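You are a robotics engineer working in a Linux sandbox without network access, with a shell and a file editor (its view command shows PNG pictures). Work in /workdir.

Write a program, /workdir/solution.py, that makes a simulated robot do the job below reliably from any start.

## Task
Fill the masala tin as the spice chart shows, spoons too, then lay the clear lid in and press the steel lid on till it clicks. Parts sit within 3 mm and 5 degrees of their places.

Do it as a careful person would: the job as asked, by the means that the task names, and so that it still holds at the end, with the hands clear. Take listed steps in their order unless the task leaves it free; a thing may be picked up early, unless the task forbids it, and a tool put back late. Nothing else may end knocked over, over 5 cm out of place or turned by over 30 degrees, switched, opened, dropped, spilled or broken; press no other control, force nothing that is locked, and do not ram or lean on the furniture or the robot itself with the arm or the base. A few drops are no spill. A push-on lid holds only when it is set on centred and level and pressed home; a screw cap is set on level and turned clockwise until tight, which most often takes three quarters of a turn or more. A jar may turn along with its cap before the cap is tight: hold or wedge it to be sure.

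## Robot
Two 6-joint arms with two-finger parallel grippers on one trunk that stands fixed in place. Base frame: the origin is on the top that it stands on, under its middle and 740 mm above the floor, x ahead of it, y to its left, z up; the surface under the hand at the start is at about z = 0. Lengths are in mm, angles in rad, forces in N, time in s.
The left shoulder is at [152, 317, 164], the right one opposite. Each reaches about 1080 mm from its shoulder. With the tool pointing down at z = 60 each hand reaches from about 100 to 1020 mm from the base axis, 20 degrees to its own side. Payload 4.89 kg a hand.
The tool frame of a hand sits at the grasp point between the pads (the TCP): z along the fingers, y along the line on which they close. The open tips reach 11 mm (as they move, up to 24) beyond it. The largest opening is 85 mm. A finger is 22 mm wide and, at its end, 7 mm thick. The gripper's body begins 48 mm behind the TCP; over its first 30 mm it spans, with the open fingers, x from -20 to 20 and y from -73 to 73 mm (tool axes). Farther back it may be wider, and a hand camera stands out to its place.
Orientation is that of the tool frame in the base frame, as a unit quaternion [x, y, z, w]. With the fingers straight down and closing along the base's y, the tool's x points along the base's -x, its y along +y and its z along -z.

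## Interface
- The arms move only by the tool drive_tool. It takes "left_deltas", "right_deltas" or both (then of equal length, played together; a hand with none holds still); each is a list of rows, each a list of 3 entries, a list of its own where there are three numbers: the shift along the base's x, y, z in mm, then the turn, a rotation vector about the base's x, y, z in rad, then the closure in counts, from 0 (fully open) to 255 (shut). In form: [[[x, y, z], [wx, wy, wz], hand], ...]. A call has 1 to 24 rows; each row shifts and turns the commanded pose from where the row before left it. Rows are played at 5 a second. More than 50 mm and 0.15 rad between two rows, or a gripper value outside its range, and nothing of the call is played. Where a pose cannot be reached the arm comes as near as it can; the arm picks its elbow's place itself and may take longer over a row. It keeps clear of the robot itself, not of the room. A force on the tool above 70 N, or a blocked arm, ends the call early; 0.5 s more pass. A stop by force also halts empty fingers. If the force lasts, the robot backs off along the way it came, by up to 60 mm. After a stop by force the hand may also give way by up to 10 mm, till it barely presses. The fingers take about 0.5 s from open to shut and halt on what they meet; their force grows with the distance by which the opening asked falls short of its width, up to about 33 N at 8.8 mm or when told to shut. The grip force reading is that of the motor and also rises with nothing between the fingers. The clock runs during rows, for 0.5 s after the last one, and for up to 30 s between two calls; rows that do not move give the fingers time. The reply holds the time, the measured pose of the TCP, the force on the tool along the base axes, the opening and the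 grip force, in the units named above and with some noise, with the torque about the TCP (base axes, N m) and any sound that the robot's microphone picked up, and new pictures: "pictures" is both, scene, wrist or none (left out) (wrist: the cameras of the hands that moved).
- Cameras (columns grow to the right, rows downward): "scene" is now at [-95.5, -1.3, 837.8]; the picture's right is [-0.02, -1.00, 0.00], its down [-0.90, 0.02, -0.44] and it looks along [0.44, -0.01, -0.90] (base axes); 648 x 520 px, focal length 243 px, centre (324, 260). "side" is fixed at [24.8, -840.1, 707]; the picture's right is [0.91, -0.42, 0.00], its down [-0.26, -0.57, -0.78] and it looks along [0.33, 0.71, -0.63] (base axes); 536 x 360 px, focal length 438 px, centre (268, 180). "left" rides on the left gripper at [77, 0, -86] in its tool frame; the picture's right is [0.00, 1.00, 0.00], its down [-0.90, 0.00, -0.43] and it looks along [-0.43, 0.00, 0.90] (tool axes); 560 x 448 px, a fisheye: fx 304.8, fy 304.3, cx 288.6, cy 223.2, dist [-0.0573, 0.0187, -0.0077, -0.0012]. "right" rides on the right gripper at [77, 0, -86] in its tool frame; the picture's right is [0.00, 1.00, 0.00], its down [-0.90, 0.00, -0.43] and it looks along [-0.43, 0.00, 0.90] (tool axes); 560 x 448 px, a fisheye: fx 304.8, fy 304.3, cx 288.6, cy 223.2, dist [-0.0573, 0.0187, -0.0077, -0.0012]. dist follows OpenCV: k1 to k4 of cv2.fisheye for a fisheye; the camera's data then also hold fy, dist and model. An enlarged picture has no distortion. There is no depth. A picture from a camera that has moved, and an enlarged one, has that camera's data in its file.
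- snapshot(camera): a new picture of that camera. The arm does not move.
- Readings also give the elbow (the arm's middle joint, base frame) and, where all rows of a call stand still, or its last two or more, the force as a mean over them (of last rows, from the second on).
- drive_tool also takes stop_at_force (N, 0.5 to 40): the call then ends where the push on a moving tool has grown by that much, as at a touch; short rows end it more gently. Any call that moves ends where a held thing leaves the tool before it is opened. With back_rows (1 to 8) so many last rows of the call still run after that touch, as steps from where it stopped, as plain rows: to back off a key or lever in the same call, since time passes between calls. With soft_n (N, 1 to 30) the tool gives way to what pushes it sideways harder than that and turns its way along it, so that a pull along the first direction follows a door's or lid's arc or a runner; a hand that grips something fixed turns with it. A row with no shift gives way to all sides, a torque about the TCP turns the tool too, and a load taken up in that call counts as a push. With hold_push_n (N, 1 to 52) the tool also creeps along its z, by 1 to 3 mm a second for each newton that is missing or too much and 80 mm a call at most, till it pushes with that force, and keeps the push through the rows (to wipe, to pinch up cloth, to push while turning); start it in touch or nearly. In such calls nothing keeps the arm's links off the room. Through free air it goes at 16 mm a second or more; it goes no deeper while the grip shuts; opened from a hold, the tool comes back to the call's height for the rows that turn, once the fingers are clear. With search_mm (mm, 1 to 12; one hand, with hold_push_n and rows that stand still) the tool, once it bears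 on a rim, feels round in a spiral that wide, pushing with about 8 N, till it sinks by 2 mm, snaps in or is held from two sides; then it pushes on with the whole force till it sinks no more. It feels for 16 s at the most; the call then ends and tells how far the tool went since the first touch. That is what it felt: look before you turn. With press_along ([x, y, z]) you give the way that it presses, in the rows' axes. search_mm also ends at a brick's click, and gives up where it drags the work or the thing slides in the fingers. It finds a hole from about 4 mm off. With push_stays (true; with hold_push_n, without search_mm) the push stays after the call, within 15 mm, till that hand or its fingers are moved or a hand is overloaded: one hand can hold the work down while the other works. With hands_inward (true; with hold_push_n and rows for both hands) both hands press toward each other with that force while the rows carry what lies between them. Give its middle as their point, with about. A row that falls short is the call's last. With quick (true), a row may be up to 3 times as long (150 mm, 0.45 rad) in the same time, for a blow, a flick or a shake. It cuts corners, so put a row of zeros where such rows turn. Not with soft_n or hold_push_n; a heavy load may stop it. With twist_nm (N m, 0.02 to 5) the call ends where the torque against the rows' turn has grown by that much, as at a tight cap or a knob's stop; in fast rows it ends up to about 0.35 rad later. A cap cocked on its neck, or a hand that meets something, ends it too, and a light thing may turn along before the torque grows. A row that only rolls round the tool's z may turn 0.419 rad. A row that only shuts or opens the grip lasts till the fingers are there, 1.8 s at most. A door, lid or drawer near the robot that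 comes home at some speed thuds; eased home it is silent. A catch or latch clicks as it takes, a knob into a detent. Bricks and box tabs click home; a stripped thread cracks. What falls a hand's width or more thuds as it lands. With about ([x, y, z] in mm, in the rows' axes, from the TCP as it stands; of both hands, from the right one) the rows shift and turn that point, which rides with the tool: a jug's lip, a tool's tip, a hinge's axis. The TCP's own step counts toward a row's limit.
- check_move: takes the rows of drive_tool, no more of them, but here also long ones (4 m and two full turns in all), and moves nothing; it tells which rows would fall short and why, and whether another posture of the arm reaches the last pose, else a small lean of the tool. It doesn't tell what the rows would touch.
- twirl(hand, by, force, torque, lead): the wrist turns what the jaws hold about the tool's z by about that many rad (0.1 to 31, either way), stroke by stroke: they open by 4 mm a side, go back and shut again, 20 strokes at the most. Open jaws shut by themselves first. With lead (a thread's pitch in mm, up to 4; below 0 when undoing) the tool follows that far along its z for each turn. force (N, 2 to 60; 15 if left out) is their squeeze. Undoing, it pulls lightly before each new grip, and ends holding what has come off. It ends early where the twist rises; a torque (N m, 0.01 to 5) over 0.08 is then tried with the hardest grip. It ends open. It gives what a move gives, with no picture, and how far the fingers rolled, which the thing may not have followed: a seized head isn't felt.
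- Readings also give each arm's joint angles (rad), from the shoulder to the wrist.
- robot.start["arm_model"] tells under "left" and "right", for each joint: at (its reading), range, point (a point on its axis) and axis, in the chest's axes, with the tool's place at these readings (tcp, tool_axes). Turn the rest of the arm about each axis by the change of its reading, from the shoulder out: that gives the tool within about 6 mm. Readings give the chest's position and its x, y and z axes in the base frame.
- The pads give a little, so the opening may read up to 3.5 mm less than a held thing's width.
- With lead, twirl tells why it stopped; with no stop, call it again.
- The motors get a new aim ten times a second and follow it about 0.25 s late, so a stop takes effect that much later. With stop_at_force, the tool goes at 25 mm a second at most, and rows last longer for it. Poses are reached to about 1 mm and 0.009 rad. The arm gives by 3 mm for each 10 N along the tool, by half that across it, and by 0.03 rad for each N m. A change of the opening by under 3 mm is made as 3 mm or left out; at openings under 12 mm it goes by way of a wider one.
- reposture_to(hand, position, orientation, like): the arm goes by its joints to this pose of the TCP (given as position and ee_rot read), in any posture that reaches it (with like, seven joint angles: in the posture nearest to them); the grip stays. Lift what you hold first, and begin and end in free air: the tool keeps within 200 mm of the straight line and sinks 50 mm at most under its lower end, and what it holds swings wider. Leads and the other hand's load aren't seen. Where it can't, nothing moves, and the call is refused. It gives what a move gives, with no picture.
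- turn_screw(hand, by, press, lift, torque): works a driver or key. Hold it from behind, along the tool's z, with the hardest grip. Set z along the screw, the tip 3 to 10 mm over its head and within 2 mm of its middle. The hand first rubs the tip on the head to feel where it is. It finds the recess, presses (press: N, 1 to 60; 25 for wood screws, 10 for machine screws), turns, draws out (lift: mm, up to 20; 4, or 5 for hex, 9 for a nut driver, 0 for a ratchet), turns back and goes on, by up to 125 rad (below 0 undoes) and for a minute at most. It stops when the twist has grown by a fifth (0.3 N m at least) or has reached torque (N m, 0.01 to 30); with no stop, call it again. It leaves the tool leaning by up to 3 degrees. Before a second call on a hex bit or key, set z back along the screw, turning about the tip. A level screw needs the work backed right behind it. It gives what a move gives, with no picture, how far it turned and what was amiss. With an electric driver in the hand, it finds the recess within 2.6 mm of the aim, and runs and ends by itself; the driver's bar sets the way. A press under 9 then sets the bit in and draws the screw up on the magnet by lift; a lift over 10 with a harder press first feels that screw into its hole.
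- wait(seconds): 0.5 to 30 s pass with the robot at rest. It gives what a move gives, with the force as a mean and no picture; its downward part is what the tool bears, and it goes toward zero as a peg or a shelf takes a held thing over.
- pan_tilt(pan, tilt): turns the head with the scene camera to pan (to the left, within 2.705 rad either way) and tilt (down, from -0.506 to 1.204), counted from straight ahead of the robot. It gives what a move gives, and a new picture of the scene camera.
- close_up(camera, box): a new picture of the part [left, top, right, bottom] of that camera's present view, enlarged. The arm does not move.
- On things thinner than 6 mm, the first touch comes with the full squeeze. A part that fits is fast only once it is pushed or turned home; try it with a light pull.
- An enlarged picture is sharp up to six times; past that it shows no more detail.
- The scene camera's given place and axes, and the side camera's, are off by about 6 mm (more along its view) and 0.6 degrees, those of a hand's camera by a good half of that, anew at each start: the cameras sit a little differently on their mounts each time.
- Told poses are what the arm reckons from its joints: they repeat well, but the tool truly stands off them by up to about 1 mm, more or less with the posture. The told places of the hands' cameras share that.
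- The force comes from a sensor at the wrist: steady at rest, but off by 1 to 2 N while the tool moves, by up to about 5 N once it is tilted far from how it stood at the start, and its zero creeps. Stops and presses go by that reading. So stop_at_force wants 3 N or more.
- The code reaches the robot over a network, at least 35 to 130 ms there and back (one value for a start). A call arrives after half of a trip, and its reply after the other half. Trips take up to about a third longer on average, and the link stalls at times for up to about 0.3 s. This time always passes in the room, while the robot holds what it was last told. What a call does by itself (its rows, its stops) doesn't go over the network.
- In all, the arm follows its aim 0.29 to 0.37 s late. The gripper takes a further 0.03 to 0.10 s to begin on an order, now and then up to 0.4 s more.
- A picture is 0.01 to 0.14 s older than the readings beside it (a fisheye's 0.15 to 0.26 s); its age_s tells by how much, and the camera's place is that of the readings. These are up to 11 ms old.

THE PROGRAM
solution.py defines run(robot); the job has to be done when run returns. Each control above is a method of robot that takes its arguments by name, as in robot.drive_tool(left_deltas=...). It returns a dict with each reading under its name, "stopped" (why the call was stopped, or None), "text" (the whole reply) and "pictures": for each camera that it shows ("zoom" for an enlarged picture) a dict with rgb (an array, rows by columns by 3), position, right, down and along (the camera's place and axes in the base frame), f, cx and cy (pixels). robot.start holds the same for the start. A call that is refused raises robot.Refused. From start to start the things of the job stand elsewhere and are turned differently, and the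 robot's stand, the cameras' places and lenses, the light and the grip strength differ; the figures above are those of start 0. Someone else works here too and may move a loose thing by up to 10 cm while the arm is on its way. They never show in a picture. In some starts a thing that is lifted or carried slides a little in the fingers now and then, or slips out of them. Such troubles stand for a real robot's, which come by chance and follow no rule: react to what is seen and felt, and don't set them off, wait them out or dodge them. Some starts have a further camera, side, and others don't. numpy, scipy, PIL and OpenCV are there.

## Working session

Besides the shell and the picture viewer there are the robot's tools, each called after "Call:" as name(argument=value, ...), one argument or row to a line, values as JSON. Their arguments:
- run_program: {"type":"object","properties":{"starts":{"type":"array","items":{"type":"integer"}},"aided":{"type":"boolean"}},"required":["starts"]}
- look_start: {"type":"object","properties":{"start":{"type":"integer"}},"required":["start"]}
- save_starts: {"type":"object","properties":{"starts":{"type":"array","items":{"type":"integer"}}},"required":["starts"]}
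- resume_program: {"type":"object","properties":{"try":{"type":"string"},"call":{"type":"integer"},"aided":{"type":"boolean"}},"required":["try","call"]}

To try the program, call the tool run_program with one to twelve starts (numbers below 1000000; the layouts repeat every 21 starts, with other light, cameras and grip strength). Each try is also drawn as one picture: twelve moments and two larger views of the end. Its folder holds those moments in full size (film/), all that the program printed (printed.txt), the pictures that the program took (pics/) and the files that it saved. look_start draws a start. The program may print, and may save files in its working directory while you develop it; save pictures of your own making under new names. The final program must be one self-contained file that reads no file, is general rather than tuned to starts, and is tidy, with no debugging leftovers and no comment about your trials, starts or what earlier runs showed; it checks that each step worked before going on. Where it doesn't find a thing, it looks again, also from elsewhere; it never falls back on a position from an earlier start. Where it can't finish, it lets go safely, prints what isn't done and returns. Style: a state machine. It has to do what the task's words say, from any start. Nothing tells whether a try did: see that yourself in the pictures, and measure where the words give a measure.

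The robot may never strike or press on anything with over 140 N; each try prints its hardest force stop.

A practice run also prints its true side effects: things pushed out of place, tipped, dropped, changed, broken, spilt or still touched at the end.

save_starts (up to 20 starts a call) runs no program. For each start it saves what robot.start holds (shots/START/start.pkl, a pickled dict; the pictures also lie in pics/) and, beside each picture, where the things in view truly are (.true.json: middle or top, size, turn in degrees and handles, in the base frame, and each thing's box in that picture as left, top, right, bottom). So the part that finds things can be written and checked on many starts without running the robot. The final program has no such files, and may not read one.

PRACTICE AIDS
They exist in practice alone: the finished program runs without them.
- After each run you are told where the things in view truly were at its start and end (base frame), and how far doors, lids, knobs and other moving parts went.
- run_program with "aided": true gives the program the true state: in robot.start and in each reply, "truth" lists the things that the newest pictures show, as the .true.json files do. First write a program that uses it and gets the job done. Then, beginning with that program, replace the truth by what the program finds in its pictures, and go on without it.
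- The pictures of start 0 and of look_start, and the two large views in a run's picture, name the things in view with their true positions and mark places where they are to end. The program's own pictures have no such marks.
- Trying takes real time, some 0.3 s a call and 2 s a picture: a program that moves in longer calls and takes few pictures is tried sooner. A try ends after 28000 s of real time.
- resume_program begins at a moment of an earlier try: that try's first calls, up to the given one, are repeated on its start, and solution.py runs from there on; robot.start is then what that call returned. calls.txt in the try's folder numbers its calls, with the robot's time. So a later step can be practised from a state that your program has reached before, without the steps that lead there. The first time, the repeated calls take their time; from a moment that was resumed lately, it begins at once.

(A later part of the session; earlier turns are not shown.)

```bash
cd /workdir && cat src/7_job.py
```

```text
# ---------------------------------------------------------------------------------- the job

LIDS = (CLEAR_LID, STEEL_LID)
SLOT_ORDER = (0, 3, 4, 2, 1, 5, 6)  # the leaflet's order; 0 is the middle, then clockwise from the far side


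class State(Enum):
    SURVEY = auto()
    READ_CHART = auto()
    SEARCH = auto()
    CALIBRATE = auto()
    CHOOSE = auto()
    EXAMINE = auto()
    APPROACH = auto()
    GRASP = auto()
    SET_ASIDE = auto()
    TURN_OVER = auto()
    PUT = auto()
    INSPECT = auto()
    NUDGE_CUP = auto()
    NUDGE_SPOON = auto()
    PRESS = auto()
    RECOVER = auto()
    FINISH = auto()


@dataclass(eq=False)
class Step:
    """One part to be put in its place; slot is where that is on the chart."""
    kind: Kind
    spice: str = ""
    slot: int = 0
    thing: Thing = None
    tries: Counter = field(default_factory=Counter)
    failed: list = field(default_factory=list)

    def __str__(self):
        return f"{self.spice} {self.kind.name}".strip()


class Job:
    """The state machine. Each state is the method of its name, and returns the next state."""

    def __init__(self, robot):
        self.rig = Rig(robot)
        self.world = self.rig.world
        self.arm = self.world.arms[0]
        self.steps, self.step = [], None
        self.pattern_yaw = 0.0
        self.closed = False
        self.placing = self.pick = self.hold = None
        self.last_seen = self.tin_seen_by = None
        self.strayed = set()  # kinds of which a part has gone missing above the table
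        self.troubles = []

    def run(self):
        state = State.SURVEY
        for _ in range(600):
            if state is State.FINISH:
                break
            try:
                state = getattr(self, state.name.lower())()
            except Trouble as trouble:
                print(f"{state.name.lower()}: {trouble}")
                self.troubles.append(trouble)
                state = State.RECOVER if len(self.troubles) < 25 else State.FINISH
        self.finish()

    # What is where

    @property
    def tin(self):
        return self.world.all(TIN)[0]

    @property
    def calibrated(self):
        return all(arm.camera_error is not None for arm in self.world.arms)

    def contents(self):
        held = self.hold and self.hold.thing
        return [thing for thing in self.world.things if thing.kind is not TIN and thing is not held
                and thing.place[2] > 0 and apart(thing.place, self.tin.place) < TIN.radius]

    def missing(self):
        kinds = COUNTS if self.calibrated else [TIN]
        return [kind for kind in kinds if len(self.world.all(kind)) < COUNTS[kind]]

    def places(self, step):
        """Where a step's part belongs in the tin and, for a spoon, also the middle of its cup."""
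        place = self.tin.place + (RING_RADIUS if step.slot else 0) * heading(self.pattern_yaw - (step.slot - 1) * np.pi / 3)
        if step.kind is not SPOON:
            return [place + SEATS[TIN, step.kind] * UP]
        cups = [cup.place for cup in self.world.all(CUP) if apart(cup.place, place) < 10]
        return [middle + SPICE_TOP * UP for middle in [place + TIN_FLOOR * UP, *cups]]

    def target(self, step):
        """Where to leave a step's part; a spoon goes a hair toward its bowl, for the fingers' sake."""
        yaw = self.pattern_yaw - np.pi / 2
        return Thing(step.kind, np.mean(self.places(step), 0) - 0.6 * (step.kind is SPOON) * heading(yaw), yaw, step.spice)

    def is_placed(self, step):
        """Whether a step's part is in its place; the margins widen once it has been corrected a few times."""
        if step.thing is None or step.thing.place[2] != self.target(step).place[2]:
            return False
        patience = min(step.tries["nudge"] + max(step.tries["put"] - 1, 0), 3) / 3
        margin = {CUP: 1.6 + 1.1 * patience, SPOON: 1.9 + patience}.get(step.kind, 4.5)
        askew = step.kind is SPOON and abs(wrap(step.thing.yaw - self.target(step).yaw)) > 0.045 + 0.035 * patience
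        return not askew and all(apart(step.thing.place, place) < margin for place in self.places(step))

    def use(self, arm):
        """Makes this the working arm, with the other one out of its way."""
        if arm is not self.arm:
            self.arm.park()
            self.arm = arm

    def look_at(self, aim, distance, arms=None, turn=None):
        """Brings a hand over a point and returns its view; turn asks for a turn of the wrist."""
        yaws, pitches = np.array(list(product(around(24), np.radians([0, 20, -20, 35, -35, 50])))).T
        options = []
        for arm in arms or self.world.arms:
            poses = arm.unwound(backed_off(np.column_stack([np.tile(aim, (len(yaws), 1)), yaws, pitches]), distance))
            room, own = self.world.margins(arm, poses, WIDE_OPEN)
            own = np.minimum(own, self.world.margins(arm, poses, WIDE_OPEN, sight_line(distance))[1] + 10)
            costs = 0.2 * effort(poses, arm.pose) if turn is None else 90 * np.abs(twist(arm.hand, poses) - turn)
            costs += 400 * np.abs(pitches)
            options += [(cost + 60 * (arm is not self.arm), arm, pose)
                        for cost, pose, fits in zip(costs, poses, (room > 12) & (own > 0)) if fits]
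        for _, arm, pose in sorted(options, key=lambda option: option[0])[:4]:
            self.use(arm)
            path = arm.route(pose)
            if path:
                arm.follow(path)
                if arm.opening < WIDE_OPEN - 5:
                    arm.set_opening(WIDE_OPEN)
                return arm.look()
        return None

    def scene(self, pan=0.0, tilt=1.15):
        return self.rig.view(self.rig.call("pan_tilt", pan=pan, tilt=tilt)["pictures"]["scene"])

    def close_up(self, scene, points):
        """The scene camera's enlarged view of these points."""
        pixels = np.clip(scene.project(points), 0, scene.sight.shape[::-1])
        box = [*pixels.min(0).tolist(), *pixels.max(0).tolist()]
        return self.rig.view(self.rig.call("close_up", camera="scene", box=box)["pictures"]["zoom"])

    def note_table(self, view, kinds=COUNTS):
        for thing in take_stock(view, self.world, kinds, self.strayed):
            self.forget(thing)

    def note_tin(self, view, weight=1.0):
        """Measures the tin and what shows in it, which counts with this weight; returns what was not found."""
        tin, contents = self.tin, sorted(self.contents(), key=lambda thing: -thing.place[2])
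        lids = [thing for thing in contents if thing.kind in LIDS]
        landmark = lids[0] if lids and lids[0].kind is STEEL_LID else tin
        found = locate(view, self.world, landmark, [tin, *contents])
        if found is None:
            return [landmark]
        shift = (found.place - tin.place) * [1, 1, 0]
        for thing in (tin, *contents):
            thing.place = thing.place + shift
        landmark.place, unseen = found.place, []
        for thing in [] if self.hold else lids[:1] or contents:
            found = measure(view, thing)
            if found is None:
                unseen.append(thing)
            else:
                thing.place = thing.place + weight * (found.place - thing.place)
                thing.yaw += weight * wrap(found.yaw - thing.yaw)
        return unseen

    def forget(self, thing):
        """Strikes a part that is not where it was from the world, together with what lay in it."""
        self.last_seen = thing.place
        lost = [other for other in self.world.things if other is thing or (thing.kind, other.kind) in SEATS
                and other.place[2] > thing.place[2] and apart(other.place, thing.place) < thing.kind.radius]
        self.strayed |= {other.kind for other in lost if other.place[2] > 0 or other.fallen or other.flipped}
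        self.world.things = [other for other in self.world.things if other not in lost]
        for step in self.steps:
            if step.thing in lost:
                step.thing = None

    # The states

    def survey(self):
        """Finds the table and its walls, and clears the arms away from the view."""
        self.world.table = find_table([self.scene()])
        for arm in self.world.arms:
            arm.set_opening(WIDE_OPEN)
            arm.choose_rest()
        self.world.table = find_table([self.scene(0.5), self.scene()])
        self.pattern_yaw = self.world.table.yaw
        return State.READ_CHART

    def read_chart(self):
        """Finds the two boards and turns the chart into the list of steps."""
        for pan in (self.world.table.yaw, self.world.table.yaw - 0.4, self.world.table.yaw + 0.4):
            scene = self.scene(pan, 0.9)
            self.world.boards = find_boards(scene, self.world.table)
            if not self.world.boards:
                continue
            self.world.table.reach_under(self.world.boards)
            chart = self.world.boards[0]
            reading = read_chart(self.close_up(scene, chart.corners(30)), chart)
            if reading:
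                spices, with_spoon = reading
                self.steps = ([Step(CUP, spices[slot], slot) for slot in SLOT_ORDER]
                              + [Step(SPOON, spices[slot], slot) for slot in with_spoon]
                              + [Step(CLEAR_LID), Step(STEEL_LID)])
                return State.SEARCH
        raise Trouble("the spice chart could not be read")

    def search(self):
        """Looks over the table until every part is accounted for; before the calibration, only for the tin."""
        for pan in (0, 0.4, -0.4):
            if TIN in self.missing() and not self.calibrated:
                self.note_table(self.scene(pan), [TIN])
        cells = grid([-120, -760], [680, 800], 20)
        wanted = np.minimum(self.world.table.inset(cells), from_feet(cells)) > 20
        focus, spread = (np.array([280, 0]), 500) if self.last_seen is None else (self.last_seen, 120)
        for distance in (200, 140, 260):
            unseen = wanted.copy()
            for _ in range(14):
                if not self.missing():
                    return State.CHOOSE if self.calibrated else State.CALIBRATE
                unseen &= self.world.room(cells + 2 * UP) > 10
                if not unseen.any():
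                    break
                need = ndimage.gaussian_filter(unseen * np.exp(-apart(cells, focus) / spread), 3) * unseen
                aim = cells[np.unravel_index(np.argmax(need), need.shape)]
                unseen[apart(cells, aim) < 50] = False
                view = self.look_at(aim, distance)
                if view is not None:
                    self.note_table(view, COUNTS if self.calibrated else [TIN])
                    seen = view.without(self.world.all(TIN)).sample(cells)[1] & view.sample(cells + 40 * UP)[1]
                    seen &= view.grain(cells) < 1.1
                    unseen[ndimage.binary_erosion(seen, border_value=1)] = False
        print("Not found:", ", ".join(kind.name for kind in self.missing()))
        return State.FINISH

    def calibrate(self):
        """Learns how a hand's camera sits on its mount, from views of the tin's rim from all sides."""
        arm = min(self.world.arms, key=lambda arm: (arm.camera_error is not None, arm is not self.arm))
        sightings = []
        for turn, distance in ((2.2, 150), (1.1, 60), (0, 170), (-1.1, 60), (-2.2, 110)):
            view = self.look_at(self.tin.place + TIN.height * UP, distance, [arm], turn)
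            found = view and measure(view, self.tin, 35, least_score=0.45)
            if found:
                self.tin.place = found.place * [1, 1, 0]
                sightings.append((view, arm.axes, found))
        error, disagreement = fit_camera(sightings) if len(sightings) > 2 else (None, np.inf)
        if disagreement > 0.6 + 0.1 * len(self.troubles):
            self.forget(self.tin)
            raise Trouble("the tin did not stay in its place for the calibration")
        arm.camera_error = error
        views = [view.corrected(axes, error) for view, axes, _ in sightings]
        self.world.boards = [fit_board(views, board) for board in self.world.boards]
        self.note_tin(views[-1])
        for view in views:
            self.note_table(view)
        return State.CHOOSE if self.calibrated else State.CALIBRATE

    def choose(self):
        """Takes the first step that is not done."""
        if self.missing():
            return State.SEARCH
        self.strayed.clear()
        name_cups(self.world)
        self.bind_parts()
        covered = max([0] + [index for index, step in enumerate(self.steps)
                             if step.kind in LIDS and step.thing in self.contents()])
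        open_steps = [step for step in self.steps[covered:] if not self.is_placed(step)]
        if not open_steps:
            return State.PRESS
        self.step = step = open_steps[0]
        if max(step.tries[name] for name in ("put", "nudge", "examine")) > 7 or step.tries["approach"] > 24:
            return State.FINISH
        if step.kind is SPOON and step.thing.fallen:
            return State.EXAMINE
        if step.kind not in LIDS and not step.thing.flipped and length(step.thing.place - self.target(step).place) < 15:
            return State.NUDGE_CUP if step.kind is CUP else State.NUDGE_SPOON
        return State.APPROACH

    def bind_parts(self):
        for step in self.steps:
            if step.kind is CUP:
                step.thing = next(cup for cup in self.world.all(CUP) if cup.spice == step.spice)
            elif step.thing is None:
                spare = [thing for thing in self.world.all(step.kind) if all(thing is not each.thing for each in self.steps)]
                step.thing = min(spare, key=lambda thing: apart(thing.place, self.target(step).place))

    def examine(self):
        """Looks at a fallen spoon from several sides, which agree only for the side that is truly up."""
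        spoon, views = self.step.thing, []
        self.step.tries["examine"] += 1
        for turn in (2.4, 0.8, -0.8, -2.4):
            views.append(self.look_at(spoon.place, 90, [self.arm] if views else None, turn))
        found = side_up([view for view in views if view], spoon)
        if found is None:
            self.world.mirages.append(spoon.place)
            self.forget(spoon)
        else:
            spoon.place, spoon.yaw, spoon.flipped, spoon.fallen = found.place, found.yaw, found.flipped, False
        return State.CHOOSE

    def approach(self):
        """Brings the open hand just over the part, and checks that the part is where it was."""
        step, thing = self.step, self.step.thing
        step.tries["approach"] += 1
        self.placing = Righting(self.world) if thing.flipped else Placing(self.world, thing, self.target(step))
        direct = list(self.placing.picks(thing))
        easy = [pick for pick in direct if pick.roomy and not pick.count_like(step.failed)]
        self.pick, path = (self.reachable(easy) or self.reachable(direct + list(shifting_picks(self.world, thing)))
                           or (None, None))
        if self.pick is None:
            raise Trouble(f"the {thing} is out of reach")
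        if self.pick.direct and (self.tin_seen_by is None or thing.kind in LIDS and self.tin_seen_by is not self.arm):
            return State.INSPECT
        arm, grip = self.arm, self.pick.grip
        arm.set_opening(self.pick.opening)
        arm.follow(path)
        for _ in range(3):
            before, view = replace(thing), arm.look()
            found = thing if hidden(view, thing) else locate(view, self.world, thing)
            if found is None:
                step.failed.append(self.pick)
            if thing in self.contents() and (found is None or apart(found.place, thing.place) > 6):
                return State.INSPECT
            if found is None:
                self.forget(thing)
                return State.SEARCH
            thing.place, thing.yaw = found.place, found.yaw
            self.note_table(view)
            if self.missing():
                return State.SEARCH
            turn = wrap(thing.yaw - before.yaw) if grip.along > 0 else 0.0
            if apart(thing.place, before.place) > 12 or abs(turn) > 0.3:
                return State.CHOOSE
            self.pick.pose = grip.poses(arm, thing, self.pick.pose[4], self.pick.pose[3:4] + turn)[0]
            if apart(thing.place, before.place) < 3 and abs(turn) < 0.1:
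                name_cups(self.world)
                return State.GRASP if thing.kind is not CUP or thing.spice == self.step.spice else State.CHOOSE
            arm.move(grip.hover(self.pick.pose))
        return State.CHOOSE

    def reachable(self, picks):
        """The best pick that its arm has a way to, with that way."""
        for pick in varied([replace(pick, score=pick.score - 20 * pick.count_like(self.step.failed)) for pick in picks], 6):
            self.use(pick.arm)
            path = pick.arm.route(pick.grip.hover(pick.pose), then=[pick.pose, shifted(pick.pose, 14 * UP)],
                                  opening=pick.opening)
            if path:
                return pick, path
        return None

    def grasp(self):
        """Lowers the fingers round the part, shuts them if it is between them, and lifts it a little."""
        arm, pick, thing = self.arm, self.pick, self.pick.thing
        hover = pick.grip.hover(pick.pose)
        if arm.move(hover, pick.pose, step=5, stop_at_force=6) and effort(arm.pose, pick.pose) > 3:
            self.step.failed.append(pick)
            arm.move(hover)
            raise Trouble(f"the fingers met something on the way to the {thing}")
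        view = arm.look()
        found = thing if hidden(view, thing) else measure(view, thing)
        if found is None or apart(found.place, thing.place) > (6 if thing.flipped else 3):
            self.step.failed.append(pick)
            arm.move(hover)
            return State.CHOOSE
        pick.pose = shifted(pick.pose, found.place - thing.place)
        thing.place = found.place
        arm.trim(pick.pose)
        LOG['F']=arm.reading('force')
        arm.set_opening(pick.grip.shut)
        if not pick.grip.holds(arm):
            self.step.failed.append(pick)
            arm.set_opening(pick.opening)
            arm.move(hover)
            raise Trouble(f"the fingers did not close on the {thing}")
        self.hold = Hold(arm, thing, pick.grip)
        if pick.direct and thing.flipped:
            return State.TURN_OVER
        arm.move(shifted(arm.pose, 14 * UP), step=7)
        return State.PUT if pick.direct else State.SET_ASIDE

    def check_hold(self, view):
        """Measures how the part lies in the hand; tells whether that is still much as it was taken."""
        hold, pose = self.hold, self.arm.pose
        if not hold.grip.holds(self.arm):
            raise Trouble(f"the {hold.thing} has slipped out")
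        found = measure_held(view, hold.carried(pose))
        return hold.note(found) < 4 if found else self.step.tries["put"] > 3

    def carry(self, goal, then):
        """Takes the held part to a pose, if it can without passing over other parts."""
        hold = self.hold
        loose = [thing for thing in self.world.loose() if thing not in (hold.thing, self.tin)]

        def beside(things, poses):
            places = poses[:, :3] + turned(hold.offset, poses[:, 3])
            gaps = [apart(places, thing.place) - thing.kind.radius - hold.thing.kind.radius for thing in things]
            return np.min([*gaps, np.full(len(poses), 99)], 0)

        for things in ([] if hold.thing.kind in LIDS else [loose + self.contents()]) + [loose, []]:
            path = self.arm.route(goal, hold.load(), [hold.thing], then, partial(beside, things))
            if path:
                self.arm.follow(path, step=22)
                return True
        return False

    def lower(self, pose, beyond=4):
        """Lowers the held part until it bears on something; returns how far short of the pose that was."""
        self.arm.lift(pose[2] - beyond - self.arm.position[2], 4, stop_at_force=4)
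        return self.arm.position[2] - pose[2]

    def let_go(self, opening):
        thing, found = self.hold.thing, self.hold.carried(self.arm.pose)
        self.arm.set_opening(opening)
        thing.place, thing.yaw = np.r_[found.place[:2], self.world.support(thing.kind, found.place)], found.yaw
        self.hold = None

    def set_aside(self):
        """Puts the held part on a free spot, to be taken again with a better grip."""
        hold = self.hold
        for _, pose in zip(range(5), spots_aside(self.world, hold, self.placing)):
            if self.carry(shifted(pose, 14 * UP), [pose, hold.grip.hover(pose)]):
                self.lower(pose, beyond=14)
                self.let_go(hold.grip.opening)
                self.arm.move(hold.grip.hover(self.arm.pose))
                return State.CHOOSE
        raise Trouble(f"there is no free spot for the {hold.thing}")

    def turn_over(self):
        """Tips a spoon that lies upside down over its bowl's edge, so that it settles the right way up."""
        arm, spoon = self.arm, self.hold.thing
        arm.move(*somersault(self.pick.pose, spoon), step=15)
        self.let_go(BY_FOOT.opening)
        self.forget(spoon)
        arm.move(shifted(arm.pose, 50 * UP), step=15)
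        return State.SEARCH

    def put_poses(self, yaws=None):
        """The poses that leave the held part in its place, best first."""
        hold, target = self.hold, self.target(self.step)
        if hold.thing.kind is SPOON:
            yaws = np.array([target.yaw - hold.turn])
        poses = hold.poses(target.place, around(240) if yaws is None else yaws)
        scores = rate_puts(self.world, self.arm, poses, hold.thing, hold.grip, target, -2.5)
        scores -= 0.4 * np.abs(poses[:, 3] - self.arm.pose[3])
        return [poses[index] for index in np.argsort(-scores) if np.isfinite(scores[index])]

    def tin_has_stayed(self, above):
        """Looks past a held lid that is about to hide the tin."""
        for side in (1, -1):
            if self.carry(shifted(above, 60 * side * heading(above[3] + np.pi / 2)), [above]):
                found = measure(self.arm.look().without([self.hold.carried(self.arm.pose)]), self.tin)
                return found is not None and apart(found.place, self.tin.place) < 4
        return True

    def put(self):
        """Carries the part over its place, lines it up by sight, and sets it down."""
        arm, step = self.arm, self.step
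        step.tries["put"] += 1
        poses = self.check_hold(arm.look()) and self.put_poses()
        if not poses:
            return State.SET_ASIDE
        if step.kind in LIDS and not self.tin_has_stayed(over_tin(poses[0], self.target(step))):
            self.tin_seen_by = None
            return State.SET_ASIDE
        for pose in poses[:60:15]:
            if self.carry(over_tin(pose, self.target(step)), [pose]):
                break
        else:
            return State.SET_ASIDE
        for _ in range(4):
            view = arm.look()
            if step.kind not in LIDS and self.tin in self.note_tin(view):
                self.tin_seen_by = None
                return State.SET_ASIDE
            poses = self.check_hold(view) and self.put_poses(pose[3] + np.radians(np.arange(-8, 9)))
            if not poses:
                return State.SET_ASIDE
            pose, above = poses[0], over_tin(poses[0], self.target(step))
            lined_up = apart(above, arm.pose) < 5
            arm.move(above)
            if lined_up:
                self.rig.heard_click = False
                if self.lower(pose) < (7.5 if step.kind is STEEL_LID else 2.5):
                    arm.trim(pose)
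                    self.let_go(self.hold.grip.width + RELEASE)
                    arm.lift(20, 8)
                    return State.INSPECT
                arm.move(above, step=15)
        self.tin_seen_by = None
        return State.SET_ASIDE

    def inspect(self):
        """Measures everything in the tin from above, and from a second side before it finds fault."""
        arm = self.arm
        if arm.pose[2] < TIN.height + 50:
            arm.lift(TIN.height + 55 - arm.pose[2], 25)
        other_side, looks = np.copysign(1.2, -twist(arm.hand, arm.pose)[0]), 1
        for turn in (None, other_side, -other_side):
            view = self.look_at(self.tin.place + TIN.height * UP, 75, [arm], turn)
            unseen = self.note_tin(view, 1 / looks) if view is not None else [self.tin]
            if not unseen:
                self.tin_seen_by = arm
                if looks > 1 or all(self.is_placed(step) for step in self.steps if step.thing in self.contents()):
                    return State.CHOOSE
                looks += 1
        for thing in unseen if looks == 1 else []:
            self.forget(thing)
        return State.CHOOSE

    def reach_over(self, start, end, opening):
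        """Brings a hand over the start of a short level stroke; returns the stroke's poses for that hand."""
        for arm, turn in product(sorted(self.world.arms, key=lambda arm: arm is not self.arm), (0, np.pi)):
            first = arm.unwound(np.array([start + [0, 0, 0, turn, 0]]))[0]
            above, last = shifted(first, 45 * UP), first + end - start
            if self.world.margins(arm, np.array([above, first, last]), opening)[1].min() >= 0:
                self.use(arm)
                path = arm.route(above, then=[first, last])
                if path:
                    arm.follow(path)
                    arm.set_opening(opening)
                    return first, last
        raise Trouble(f"the {self.step} is out of reach")

    def nudge_cup(self):
        """Slides a cup in the tin to its place by spreading the fingertips inside it."""
        cup, target = self.step.thing, self.target(self.step)
        self.step.tries["nudge"] += 1
        spread = 2 * (np.sqrt(CUP.rings[0][0] ** 2 - FINGER_HALF_WIDTH ** 2) - 7) + 0.8
        height, yaw = (CUP.height - 4 + tip_reach(spread)) * UP, bearing(target.place - cup.place) + np.pi / 2
        start, end = self.reach_over(*(np.r_[thing.place + height, yaw, 0] for thing in (cup, target)), 20)
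        if measure(self.arm.look(), cup) and not self.arm.move(start, step=5, stop_at_force=5):
            self.arm.move(end, step=3)
            self.arm.trim(end)
            self.arm.set_opening(spread)
            self.arm.set_opening(24)
        return State.INSPECT

    def nudge_spoon(self):
        """Slides and turns a spoon in its cup with the shut fingertips resting on it."""
        spoon, target = self.step.thing, self.target(self.step)
        self.step.tries["nudge"] += 1
        start = np.r_[spoon.place + (SPOON.height + tip_reach(0)) * UP, spoon.yaw, 0]
        stroke = np.r_[(target.place - spoon.place)[:2], 0, wrap(target.yaw - spoon.yaw), 0]
        start, _ = self.reach_over(start, start + stroke, 0)
        arm = self.arm
        if arm.move(shifted(start, 5 * UP), shifted(start, -4 * UP), step=3, stop_at_force=3) and arm.pose[2] < start[2] + 3:
            arm.lift(-1.5, 2)
            arm.glide(stroke)
        return State.INSPECT

    def press(self):
        """Presses on the steel lid's knob with the shut fingers until the lid clicks home."""
        self.step = step = self.steps[-1]
        step.tries["press"] += 1
        if step.tries["press"] > 4:
            return State.FINISH
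        arm = self.arm
        knob = arm.unwound(np.array([[*(step.thing.place + (STEEL_LID.height + tip_reach(0)) * UP), arm.pose[3], 0]]))[0]
        above = shifted(knob, 25 * UP)
        arm.set_opening(0)
        arm.travel(above)
        arm.move(shifted(knob, -8 * UP), step=3, stop_at_force=4)
        arm.drive(arm.still(20), hold_push_n=50)
        self.closed = self.rig.heard_click
        arm.take_aim(arm.pose)
        arm.move(above)
        return State.FINISH if self.closed else State.INSPECT

    def recover(self):
        """Gets the hand into a known state after something went wrong."""
        arm, hold = self.arm, self.hold
        if not self.steps:
            return State.SURVEY if len(self.troubles) < 3 else State.FINISH
        if hold and hold.grip.holds(arm):
            arm.lift(max(TIN.height + 15 - hold.carried(arm.pose).place[2], 0), 15)
            self.note_tin(arm.look().without([hold.carried(arm.pose)]))
            self.tin_seen_by = None
            return State.SET_ASIDE
        if hold:
            hold.thing.place = hold.carried(arm.pose).place
            self.forget(hold.thing)
            self.hold = None
        if arm.pose[2] < 110:
            arm.move(backed_off(arm.pose, (110 - arm.pose[2]) / np.cos(arm.pose[4])), step=15)
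        thing = self.step and self.step.thing
        if not self.calibrated or TIN in self.missing():
            return State.SEARCH
        if thing in self.world.loose():
            self.forget(thing)
            return State.SEARCH
        return State.INSPECT

    def finish(self):
        """Leaves the hands empty and clear, and tells what is not done."""
        try:
            if self.hold:
                self.lower(shifted(self.arm.pose, -self.hold.carried(self.arm.pose).place[2] * UP))
                self.let_go(self.hold.grip.width + 2 * RELEASE)
                self.arm.move(backed_off(self.arm.pose, 50), step=15)
            self.arm.park()
        except Trouble as trouble:
            print(f"The hand could not be cleared: {trouble}")
        if self.closed:
            print("The tin is filled and closed.")
        elif self.steps and not self.missing():
            left = [f"place the {step}" for step in self.steps if not self.is_placed(step)]
            print("Not done:", ", ".join(left + ["press the steel lid on"]))
        else:
            print("Not done: the tin is not filled and closed.")


def run(robot):
    Job(robot).run()
```

```bash
cd /workdir && cat src/4a_vision.py src/3_view.py
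```

```text
# ---------------------------------------------------------------------------------- finding and measuring parts

EDGE_STEP = 0.05  # the change of log colour over a pixel that makes half an edge
CUP_INNER_EDGE = (1.6, 1.5)  # how far inside and under the outer one it runs
SEARCH_GRAIN = 1.3  # the largest size of a pixel at which small parts are looked for


def edge_field(view, points):
    """Over a grid: how clear an edge there is, with twice the angle of its normal as a phase; and what is seen."""
    colours, seen = view.sample(points)
    colours = cv2.GaussianBlur(colours, None, 0.6)
    slopes = sum(unit * np.gradient(colours, axis=axis) for axis, unit in enumerate((1, 1j)))
    slopes *= np.clip(view.grain(points) / length(points[1, 0] - points[0, 0]), 1, 2.5)[..., None]
    edges = (slopes ** 2).mean(-1) / ((np.abs(slopes) ** 2).mean(-1) + EDGE_STEP ** 2)
    return ndimage.gaussian_filter((edges * seen).astype(np.complex64), 0.8), seen


def match(view, thing, reach, pitch):
    """Slides a part's contour about its place; returns the places, how well it fits at each, and at which yaw."""
    half, span = int(thing.kind.radius / pitch) + 2, int(reach / pitch)
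    points = thing.place + pitch * grid([-half - span] * 2, [half + span + 1] * 2, 1) + thing.rim_height * UP
    edges, seen = edge_field(view, points)
    scores, yaws = [], thing.yaw + around(36 if thing.kind is SPOON else 1)
    for yaw in yaws:
        contour, normals = replace(thing, place=np.zeros(3), yaw=yaw).contour()
        cells = tuple(np.round(half - contour[:, :2] / pitch).astype(int).T)
        kernel = np.zeros((2 * half + 1,) * 2, np.complex64)
        np.add.at(kernel, cells, np.exp(-2j * bearing(normals)) / len(contour))
        visible = fftconvolve(seen.astype(np.float32), np.abs(kernel), "valid")
        scores.append(fftconvolve(edges, kernel, "valid").real / np.maximum(visible, 0.4))
    places = points[half:-half, half:-half] - thing.rim_height * UP
    return places, np.max(scores, 0), yaws[np.argmax(scores, 0)]


def edge_clearness(colours, spacing):
    """From 0 to 1, how clear an edge there is along rows of colours that have so many samples to a pixel."""
    slopes = length(ndimage.gaussian_filter1d(colours, spacing / 2, axis=1, order=1)) * spacing / np.sqrt(3)
    return ndimage.gaussian_filter1d(slopes / (slopes + EDGE_STEP), spacing / 3, axis=1)


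def trace(view, thing):
    """Where the edge lies along each normal of a part's contour: points, normals, offsets, and clearness.

    Both edges of a cup's thin rim count together; of the edges of other rims, the outer one is taken.
    """
    points, normals = thing.contour()
    edges, outward = (((0, 0), CUP_INNER_EDGE), 0) if thing.kind is CUP else (((0, 0),), 0.35)
    grain = float(np.median(view.grain(points)))
    reach, step = max(2.0, 2.5 * grain), grain / 3
    offsets = np.arange(-reach - 3 * grain, reach + 3 * grain, step)
    along, clearness = np.cross(UP, normals)[:, None] * max(grain, 0.6), 0
    for inward, lower in edges:
        rays = points[:, None] + normals[:, None] * (offsets[:, None] - inward) - lower * UP
        colours = np.mean([view.sample(rays + side * along)[0] for side in (-1, 0, 1)], 0)
        clearness += edge_clearness(colours, grain / step) / len(edges)
    crests = (clearness == ndimage.maximum_filter1d(clearness, 3, axis=1)) & (np.abs(offsets) < reach)
    peaks = np.argmax((crests * clearness * (1 + outward * offsets / reach))[:, 1:-1], 1) + 1
    rows, seen = np.arange(len(peaks)), view.sample(rays)[1].all(1)
    before, at, after = (clearness[rows, peaks + shift] for shift in (-1, 0, 1))
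    found = offsets[peaks] + step * np.clip((after - before) / (4 * at - 2 * before - 2 * after + 1e-9), -0.5, 0.5)
    weights = np.clip(4 * at - 1.2, 0, 1) * crests[rows, peaks]
    return points[seen], normals[seen], found[seen], weights[seen]


def refine(view, thing):
    """Fits a part to the edges near its contour; returns it and the share of its contour that they bear out."""
    thing, share, loose = replace(thing), 0.0, view.slack > 0
    for _ in range(3):
        points, normals, offsets, weights = trace(view, thing)
        seen = len(points) / len(thing.contour()[0])
        if seen < 0.1:
            return thing, 0.0
        sight = points - view.position
        rise, turn = -(normals * sight).sum(1) / sight[:, 2], np.cross(points - thing.place, normals)[:, 2] / 20
        effects = np.column_stack([normals[:, :2], rise * loose, turn, np.full(len(points), not loose)])
        stiffness = np.diag([0.05, 0.05, 0.05, 0.05, 0.04 * len(points) / seen])
        tolerance, change = max(0.6, 0.9 * float(np.median(view.grain(points)))), np.zeros(5)
        for widen in (3, 2, 1.5, 1.5):
            trust = weights / (1 + ((offsets - effects @ change) / (widen * tolerance)) ** 2) ** 2
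            change = np.linalg.solve(effects.T * trust @ effects + stiffness, effects.T * trust @ offsets)
        thing.place, thing.yaw = thing.place + change[:3], thing.yaw + change[3] / 20
        share = (weights * (np.abs(offsets - effects @ change) < 1.5 * tolerance)).mean() * min(1, seen / 0.25)
    return thing, share


def measure(view, thing, reach=7, least_score=0.3, least_share=0.45):
    """The part as this view shows it, if it is within reach of where it should be."""
    fits = []
    for height in np.linspace(-view.slack, view.slack, 2 * int(view.slack / 2) + 1):
        raised = replace(thing, place=thing.place + height * UP)
        places, scores, yaws = match(view, raised, reach, 1.0)
        best = np.unravel_index(np.argmax(scores - 0.03 * length(places - thing.place) / reach), scores.shape)
        fits.append((scores[best], replace(thing, place=places[best], yaw=yaws[best])))
    score, found = max(fits, key=lambda fit: fit[0])
    found, share = refine(view, found)
    found.share, found.score = share, score
    return found if score > least_score and share > least_share else None


def measure_held(view, thing):
    """The same for a part in the fingers; of a spoon, only the two ends show between the pads."""
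    if thing.kind is not SPOON:
        return measure(view, thing, 13)
    step, ahead = 0.2, heading(thing.yaw)
    along, slides = np.arange(-36, 36, step), np.arange(-12, 12, step)
    line = thing.place + SPOON.height * UP + along[:, None] * ahead
    colours = view.sample(line + np.linspace(-2, 2, 7)[:, None, None] * np.cross(UP, ahead))[0].mean(0)
    clearness = edge_clearness(colours[None], view.grain(thing.place) / step)[0]
    scores = sum(np.interp(slides + end, along, clearness) for end in (-SPOON.radius, SPOON.radius)) / 2
    best = np.argmax(scores - 0.015 * np.abs(slides))
    DBG.append((slides[best], scores[best]))
    return replace(thing, place=thing.place + slides[best] * ahead) if scores[best] > 0.35 else None


def is_bare(colour):
    """Whether a colour, taken against the table's, is that of the table in light or shade."""
    return length(tint(colour)) < 0.06 and colour.mean() < 0.3


def spice_colour(view, cup):
    return view.colour(cup.circle(11, (SPICE_TOP + CUP.height) / 2))


def looks_right(view, thing):
    """Whether the colours within a part's contour are those of its kind."""
    kind, loose = thing.kind, thing.place[2] == 0
    if kind is CUP:
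        return not is_bare(spice_colour(view, thing))
    if kind is SPOON:
        ahead = heading(thing.yaw)
        body = [view.colour(thing.circle(5, 8) - BOWL_OFFSET * ahead), view.colour(thing.circle(2, 10) + 11 * ahead)]
        steel = all(length(tint(colour)) < 0.35 and not is_bare(colour) for colour in body)
        return steel and (is_bare(view.colour(thing.circle(25, 0))) or not loose)
    disc = view.colour(thing.circle(55, kind.rim[1]))
    if kind is CLEAR_LID:
        return not loose or length(tint(disc)) < 0.1 and not is_bare(view.colour(thing.circle(6, kind.height)))
    knob = view.colour(thing.circle(6, kind.rim[1] + STEEL_LID.height - STEEL_LID.rim[1]))
    darker = (disc - knob).mean()
    return not is_bare(disc) and (darker > 0.5 if kind is STEEL_LID else darker < 0.5)


def well_seen(view, thing):
    near = view.grain(thing.place) < (SEARCH_GRAIN if thing.kind is not TIN else 5)
    return near and view.sees(thing.contour()[0]).mean() > (0.85 if thing.kind is SPOON and not thing.fallen else 0.55)


def hidden(view, thing):
    return view.sees(thing.contour()[0]).mean() < 0.3


def spot(view, world, kind, centre, reach, fallen=False):
    """Yields parts of a kind near a centre that the world does not hold yet.

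    A fallen part is also looked for inside others, and a fallen spoon on less evidence, as it gets examined.
    """
    score, share = {CUP: (0.52, 0.45), SPOON: (0.45, 0.6) if fallen else (0.5, 0.8)}.get(kind, (0.42, 0.45))
    areas = [(view.without(world.loose() + world.boards), centre, reach, score)]
    areas += [(view, host.place + SEATS[host.kind, kind] * UP, play(host.kind, kind), score if kind is CUP else 0.62)
              for host in world.things
              if fallen and (host.kind, kind) in SEATS and apart(host.place, centre) < reach + host.kind.radius]
    for shown, middle, reach, score in areas:
        places, scores, yaws = match(shown, Thing(kind, middle), reach, np.clip(kind.radius / 15, 1.4, 3))
        peaks = (scores == ndimage.maximum_filter(scores, 9)) & (scores > 0.35) & (world.table.inset(places) > -20)
        for index in np.argsort(-scores[peaks])[:20]:
            thing = Thing(kind, places[peaks][index], yaws[peaks][index], fallen=fallen)
            known = any(apart(other.place, thing.place) < 1.8 * kind.rim[0] for other in world.all(kind))
            if known or world.support(kind, thing.place) > middle[2] or not well_seen(shown, thing):
                continue
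            found = measure(shown, thing, 4, score, share)
            if found and world.could_hold(found):
                found.place[2] = middle[2]
                DBG.append((found, scores[peaks][index], looks_right(shown, found)))
                if looks_right(shown, found):
                    yield found


def locate(view, world, thing, carried=()):
    """The part where it should be, or else nearby, where it may have been moved with what it carries."""
    with world.changed([thing, *carried]):
        nearby = spot(view, world, thing.kind, thing.place, 140) if carried or thing.place[2] == 0 else iter(())
        return measure(view, thing) or next(nearby, None)


def side_up(views, spoon):
    """The spoon, lying that way up for which views from different sides agree best on its place."""
    fits = []
    for flipped in (False, True):
        found = [fit for fit in (measure(view, replace(spoon, flipped=flipped), 12) for view in views) if fit]
        if len(found) > 1:
            places = np.array([fit.place for fit in found])
            middle = np.median(places, 0)
            fits.append((np.median(apart(places, middle)), replace(found[0], place=middle)))
    DBG.append(fits)
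    return min(fits, key=lambda fit: fit[0], default=(0, None))[1]


def take_stock(view, world, kinds, strayed=()):
    """Measures the loose parts of these kinds again and adds missing ones; returns those gone from their place.

    The strayed kinds are also looked for inside other parts.
    """
    gone = []
    for kind in kinds:
        count = COUNTS[kind]
        for thing in world.all(kind):
            shown = view.without([other for other in world.loose() + world.boards if other is not thing])
            if thing.place[2] == 0 and kind is not TIN and well_seen(shown, thing):
                found = measure(shown, thing)
                thing.misses = 0 if found else thing.misses + 1
                if found:
                    thing.place, thing.yaw = found.place, found.yaw
                    thing.colours += [spice_colour(shown, thing)] if kind is CUP else []
                elif thing.misses > 1 or not looks_right(shown, thing):
                    gone.append(thing)
        if len(world.all(kind)) < count:
            reach = 420 if kind is not TIN else 700
            for found in spot(view, world, kind, view.position * [1, 1, 0], reach, kind in strayed):
                found.colours = [spice_colour(view, found)] if kind is CUP else []
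                world.things.append(found)
                if len(world.all(kind)) == count:
                    break
    return gone


def name_cups(world):
    cups = world.all(CUP)
    weights = [min(len(cup.colours), 4) for cup in cups]
    for cup, spice in zip(cups, name_spices([np.nanmedian(cup.colours, 0) for cup in cups], weights)):
        cup.spice = spice


def fit_camera(sightings):
    """How a hand's camera is shifted and turned on its mount, and how far the views then still disagree.

    A sighting is a view, the tool's axes at the time, and the tin as that view shows it.
    """
    rays = []
    for view, axes, tin in sightings:
        points, normals, offsets, weights = trace(view, tin)
        rays.append((view.position, axes, (points + normals * offsets[:, None] - view.position) @ axes, weights))

    def misfits(unknowns):
        shift, turn, middle = np.split(unknowns, [3, 6])
        rows = []
        for position, axes, sight, weights in rays:
            camera, sight = position + axes @ shift, Rotation.from_rotvec(turn).apply(sight) @ axes.T
            points = camera + sight * (TIN.rim[1] - camera[2]) / sight[:, 2:]
            rows.append((apart(points, middle) - TIN.rim[0]) * weights)
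        return rows

    spreads = np.array([4, 4, 4, 0.005, 0.005, 0.0005])  # a round rim tells nothing of a roll about the tool's z
    fit = least_squares(lambda unknowns: np.concatenate([*misfits(unknowns), unknowns[:6] / spreads]),
                        np.r_[np.zeros(6), sightings[0][2].place[:2]], loss="soft_l1", f_scale=0.5, x_scale="jac")
    return fit.x[:6], max(np.median(np.abs(row)) for row in misfits(fit.x))


# ---------------------------------------------------------------------------------- pictures

class View:
    """A picture with its camera, and how far each pixel sees before the robot itself is in the way.

    slack is how far the camera's height may be off.
    """

    def __init__(self, picture, capsules, slack=0.0):
        self.picture, self.capsules, self.slack = picture, capsules, slack
        self.position = np.array(picture["position"], float)
        self.axes = np.column_stack([picture[name] for name in ("right", "down", "along")])
        self.log = np.log(picture["rgb"].astype(np.float32) + 8)
        self.sight = np.full(self.log.shape[:2], 1e5, np.float32)
        spheres = [(centre, 1.05 * radius + 1.5) for start, end, radius in capsules
                   for centre in np.linspace(start, end, int(2 * length(end - start) / radius) + 2)]
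        for centre, radius in sorted(spheres, key=lambda sphere: -length(sphere[0] - self.position)):
            self._hide_sphere(centre, radius)
        if "dist" in picture:
            rows, columns = np.indices(self.sight.shape)
            self.sight[np.hypot(columns - picture["cx"], rows - picture["cy"]) > 0.93 * picture["f"]] = 0

    def _hide_sphere(self, centre, radius):
        distance = length(centre - self.position)
        if distance > radius + 5:
            ring = heading(around(16))[:, :2] @ np.linalg.svd((centre - self.position)[None])[2][1:]
            self._hide(centre + radius / np.sqrt(1 - (radius / distance) ** 2) * ring, distance)

    def _hide(self, outline, beyond=0.0):
        pixels = self.project(outline)
        pixels = pixels[np.abs(pixels).max(1) < 9000]
        if len(pixels) > 2:
            cv2.fillConvexPoly(self.sight, cv2.convexHull(pixels.astype(np.int32)), beyond)

    def corrected(self, axes, error):
        """The same picture with its camera shifted and turned by an error that is given in these axes."""
        turn = Rotation.from_rotvec(axes @ error[3:])
        directions = dict(zip(("right", "down", "along"), turn.apply(self.axes.T)))
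        return View({**self.picture, **directions, "position": self.position + axes @ error[:3]}, self.capsules)

    def without(self, things):
        """The same view with what these things hide masked out."""
        view = copy(self)
        view.sight = self.sight.copy()
        for thing in things:
            view._hide(thing.outline())
        return view

    def project(self, points):
        """Columns and rows of points; those that the lens cannot see land far outside."""
        lens, local = self.picture, (points - self.position) @ self.axes
        off_axis = np.hypot(local[..., 0], local[..., 1]) + 1e-9
        angle = np.arctan2(off_axis, local[..., 2])
        if "dist" in lens:
            spread = angle * np.polyval([*lens["dist"][::-1], 1], angle ** 2)
        else:
            spread = np.tan(angle)
        pixels = local[..., :2] * (spread / off_axis)[..., None] * [lens["f"], lens.get("fy", lens["f"])]
        return np.where(angle[..., None] < 1.3, pixels + [lens["cx"] - 0.5, lens["cy"] - 0.5], -1e4)

    def sample(self, points):
        """Log colours at a grid of points, and which of the points are in plain view."""
        pixels = self.project(points).astype(np.float32)
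        colours = cv2.remap(self.log, pixels, None, cv2.INTER_LINEAR, borderMode=cv2.BORDER_REPLICATE)
        return colours, cv2.remap(self.sight, pixels, None, cv2.INTER_NEAREST) > length(points - self.position)

    def sees(self, points):
        return self.sample(points[None])[1][0]

    def grain(self, point):
        """The size of a pixel at this point."""
        return length(point - self.position) / self.picture["f"]

    def colour(self, points):
        """The middling colour of those points that are in view, against the table's."""
        colours, seen = self.sample(points[None])
        return np.median(colours[seen], 0) - self.table_colour if seen.mean() > 0.25 else np.full(3, np.nan)

    @cached_property
    def table_colour(self):
        """The commonest colour of the surface before the robot."""
        colours, seen = self.sample(grid([0, -650], [550, 650], 10))
        colours = colours[seen]
        if len(colours) < 20:
            raise Trouble("the table is out of sight")
        colour = np.median(colours, 0)
        for width in (0.15, 0.08):
            offsets = length(tint(colours - colour))
            colour = np.median(colours[offsets <= max(width, np.percentile(offsets, 20))], 0)
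        return colour


def grid(low, high, pitch, height=0.0):
    """Points over a level rectangle; x runs along the first index."""
    x, y = (np.arange(low[axis], high[axis], pitch) for axis in (0, 1))
    return np.stack(np.broadcast_arrays(x[:, None], y[None], height), -1).astype(float)


def tint(colours):
    """Log colours without their brightness."""
    return colours - colours.mean(-1, keepdims=True)


def best_run(sums):
    """The start and the end of the stretch with the greatest total."""
    totals = np.r_[0, np.cumsum(sums)]
    end = np.argmax(totals - np.minimum.accumulate(totals))
    return np.argmin(totals[:end + 1]), end


def find_table(views):
    """The rectangle that holds the most of the table's colour and the least of other colours."""
    pitch, half = 8, 1400
    points = grid([-half, -half], [half + 1, half + 1], pitch)
    evidence, counts = np.zeros((2, *points.shape[:2]), np.float32)
    for view in views:
        colours, seen = view.sample(points)
        offset = cv2.GaussianBlur(colours, None, 0.7) - view.table_colour
        seen &= offset.min(-1) < 0.4
        evidence += seen * np.clip(2 - length(tint(offset)) / 0.02, -1, 1)
        counts += seen
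    evidence = evidence / np.maximum(counts, 1) - 0.01
    fits = []
    for yaw in np.arange(-45, 45, 0.5):
        aligned = cv2.warpAffine(evidence, cv2.getRotationMatrix2D((half / pitch,) * 2, -yaw, 1), evidence.shape)
        across = (half - 400) // pitch, (half + 400) // pitch
        for _ in range(2):
            along = best_run(aligned[:, slice(*across)].sum(1))
            across = best_run(aligned[slice(*along)].sum(0))
        low, high = (np.array([along, across]).T - 0.5) * pitch - half
        fits.append((aligned[slice(*along), slice(*across)].sum(), Table(np.radians(yaw), low, high)))
    table = max(fits, key=lambda fit: fit[0])[1]
    if (table.high - table.low).min() < 400:
        raise Trouble("the table is out of sight")
    return table
```

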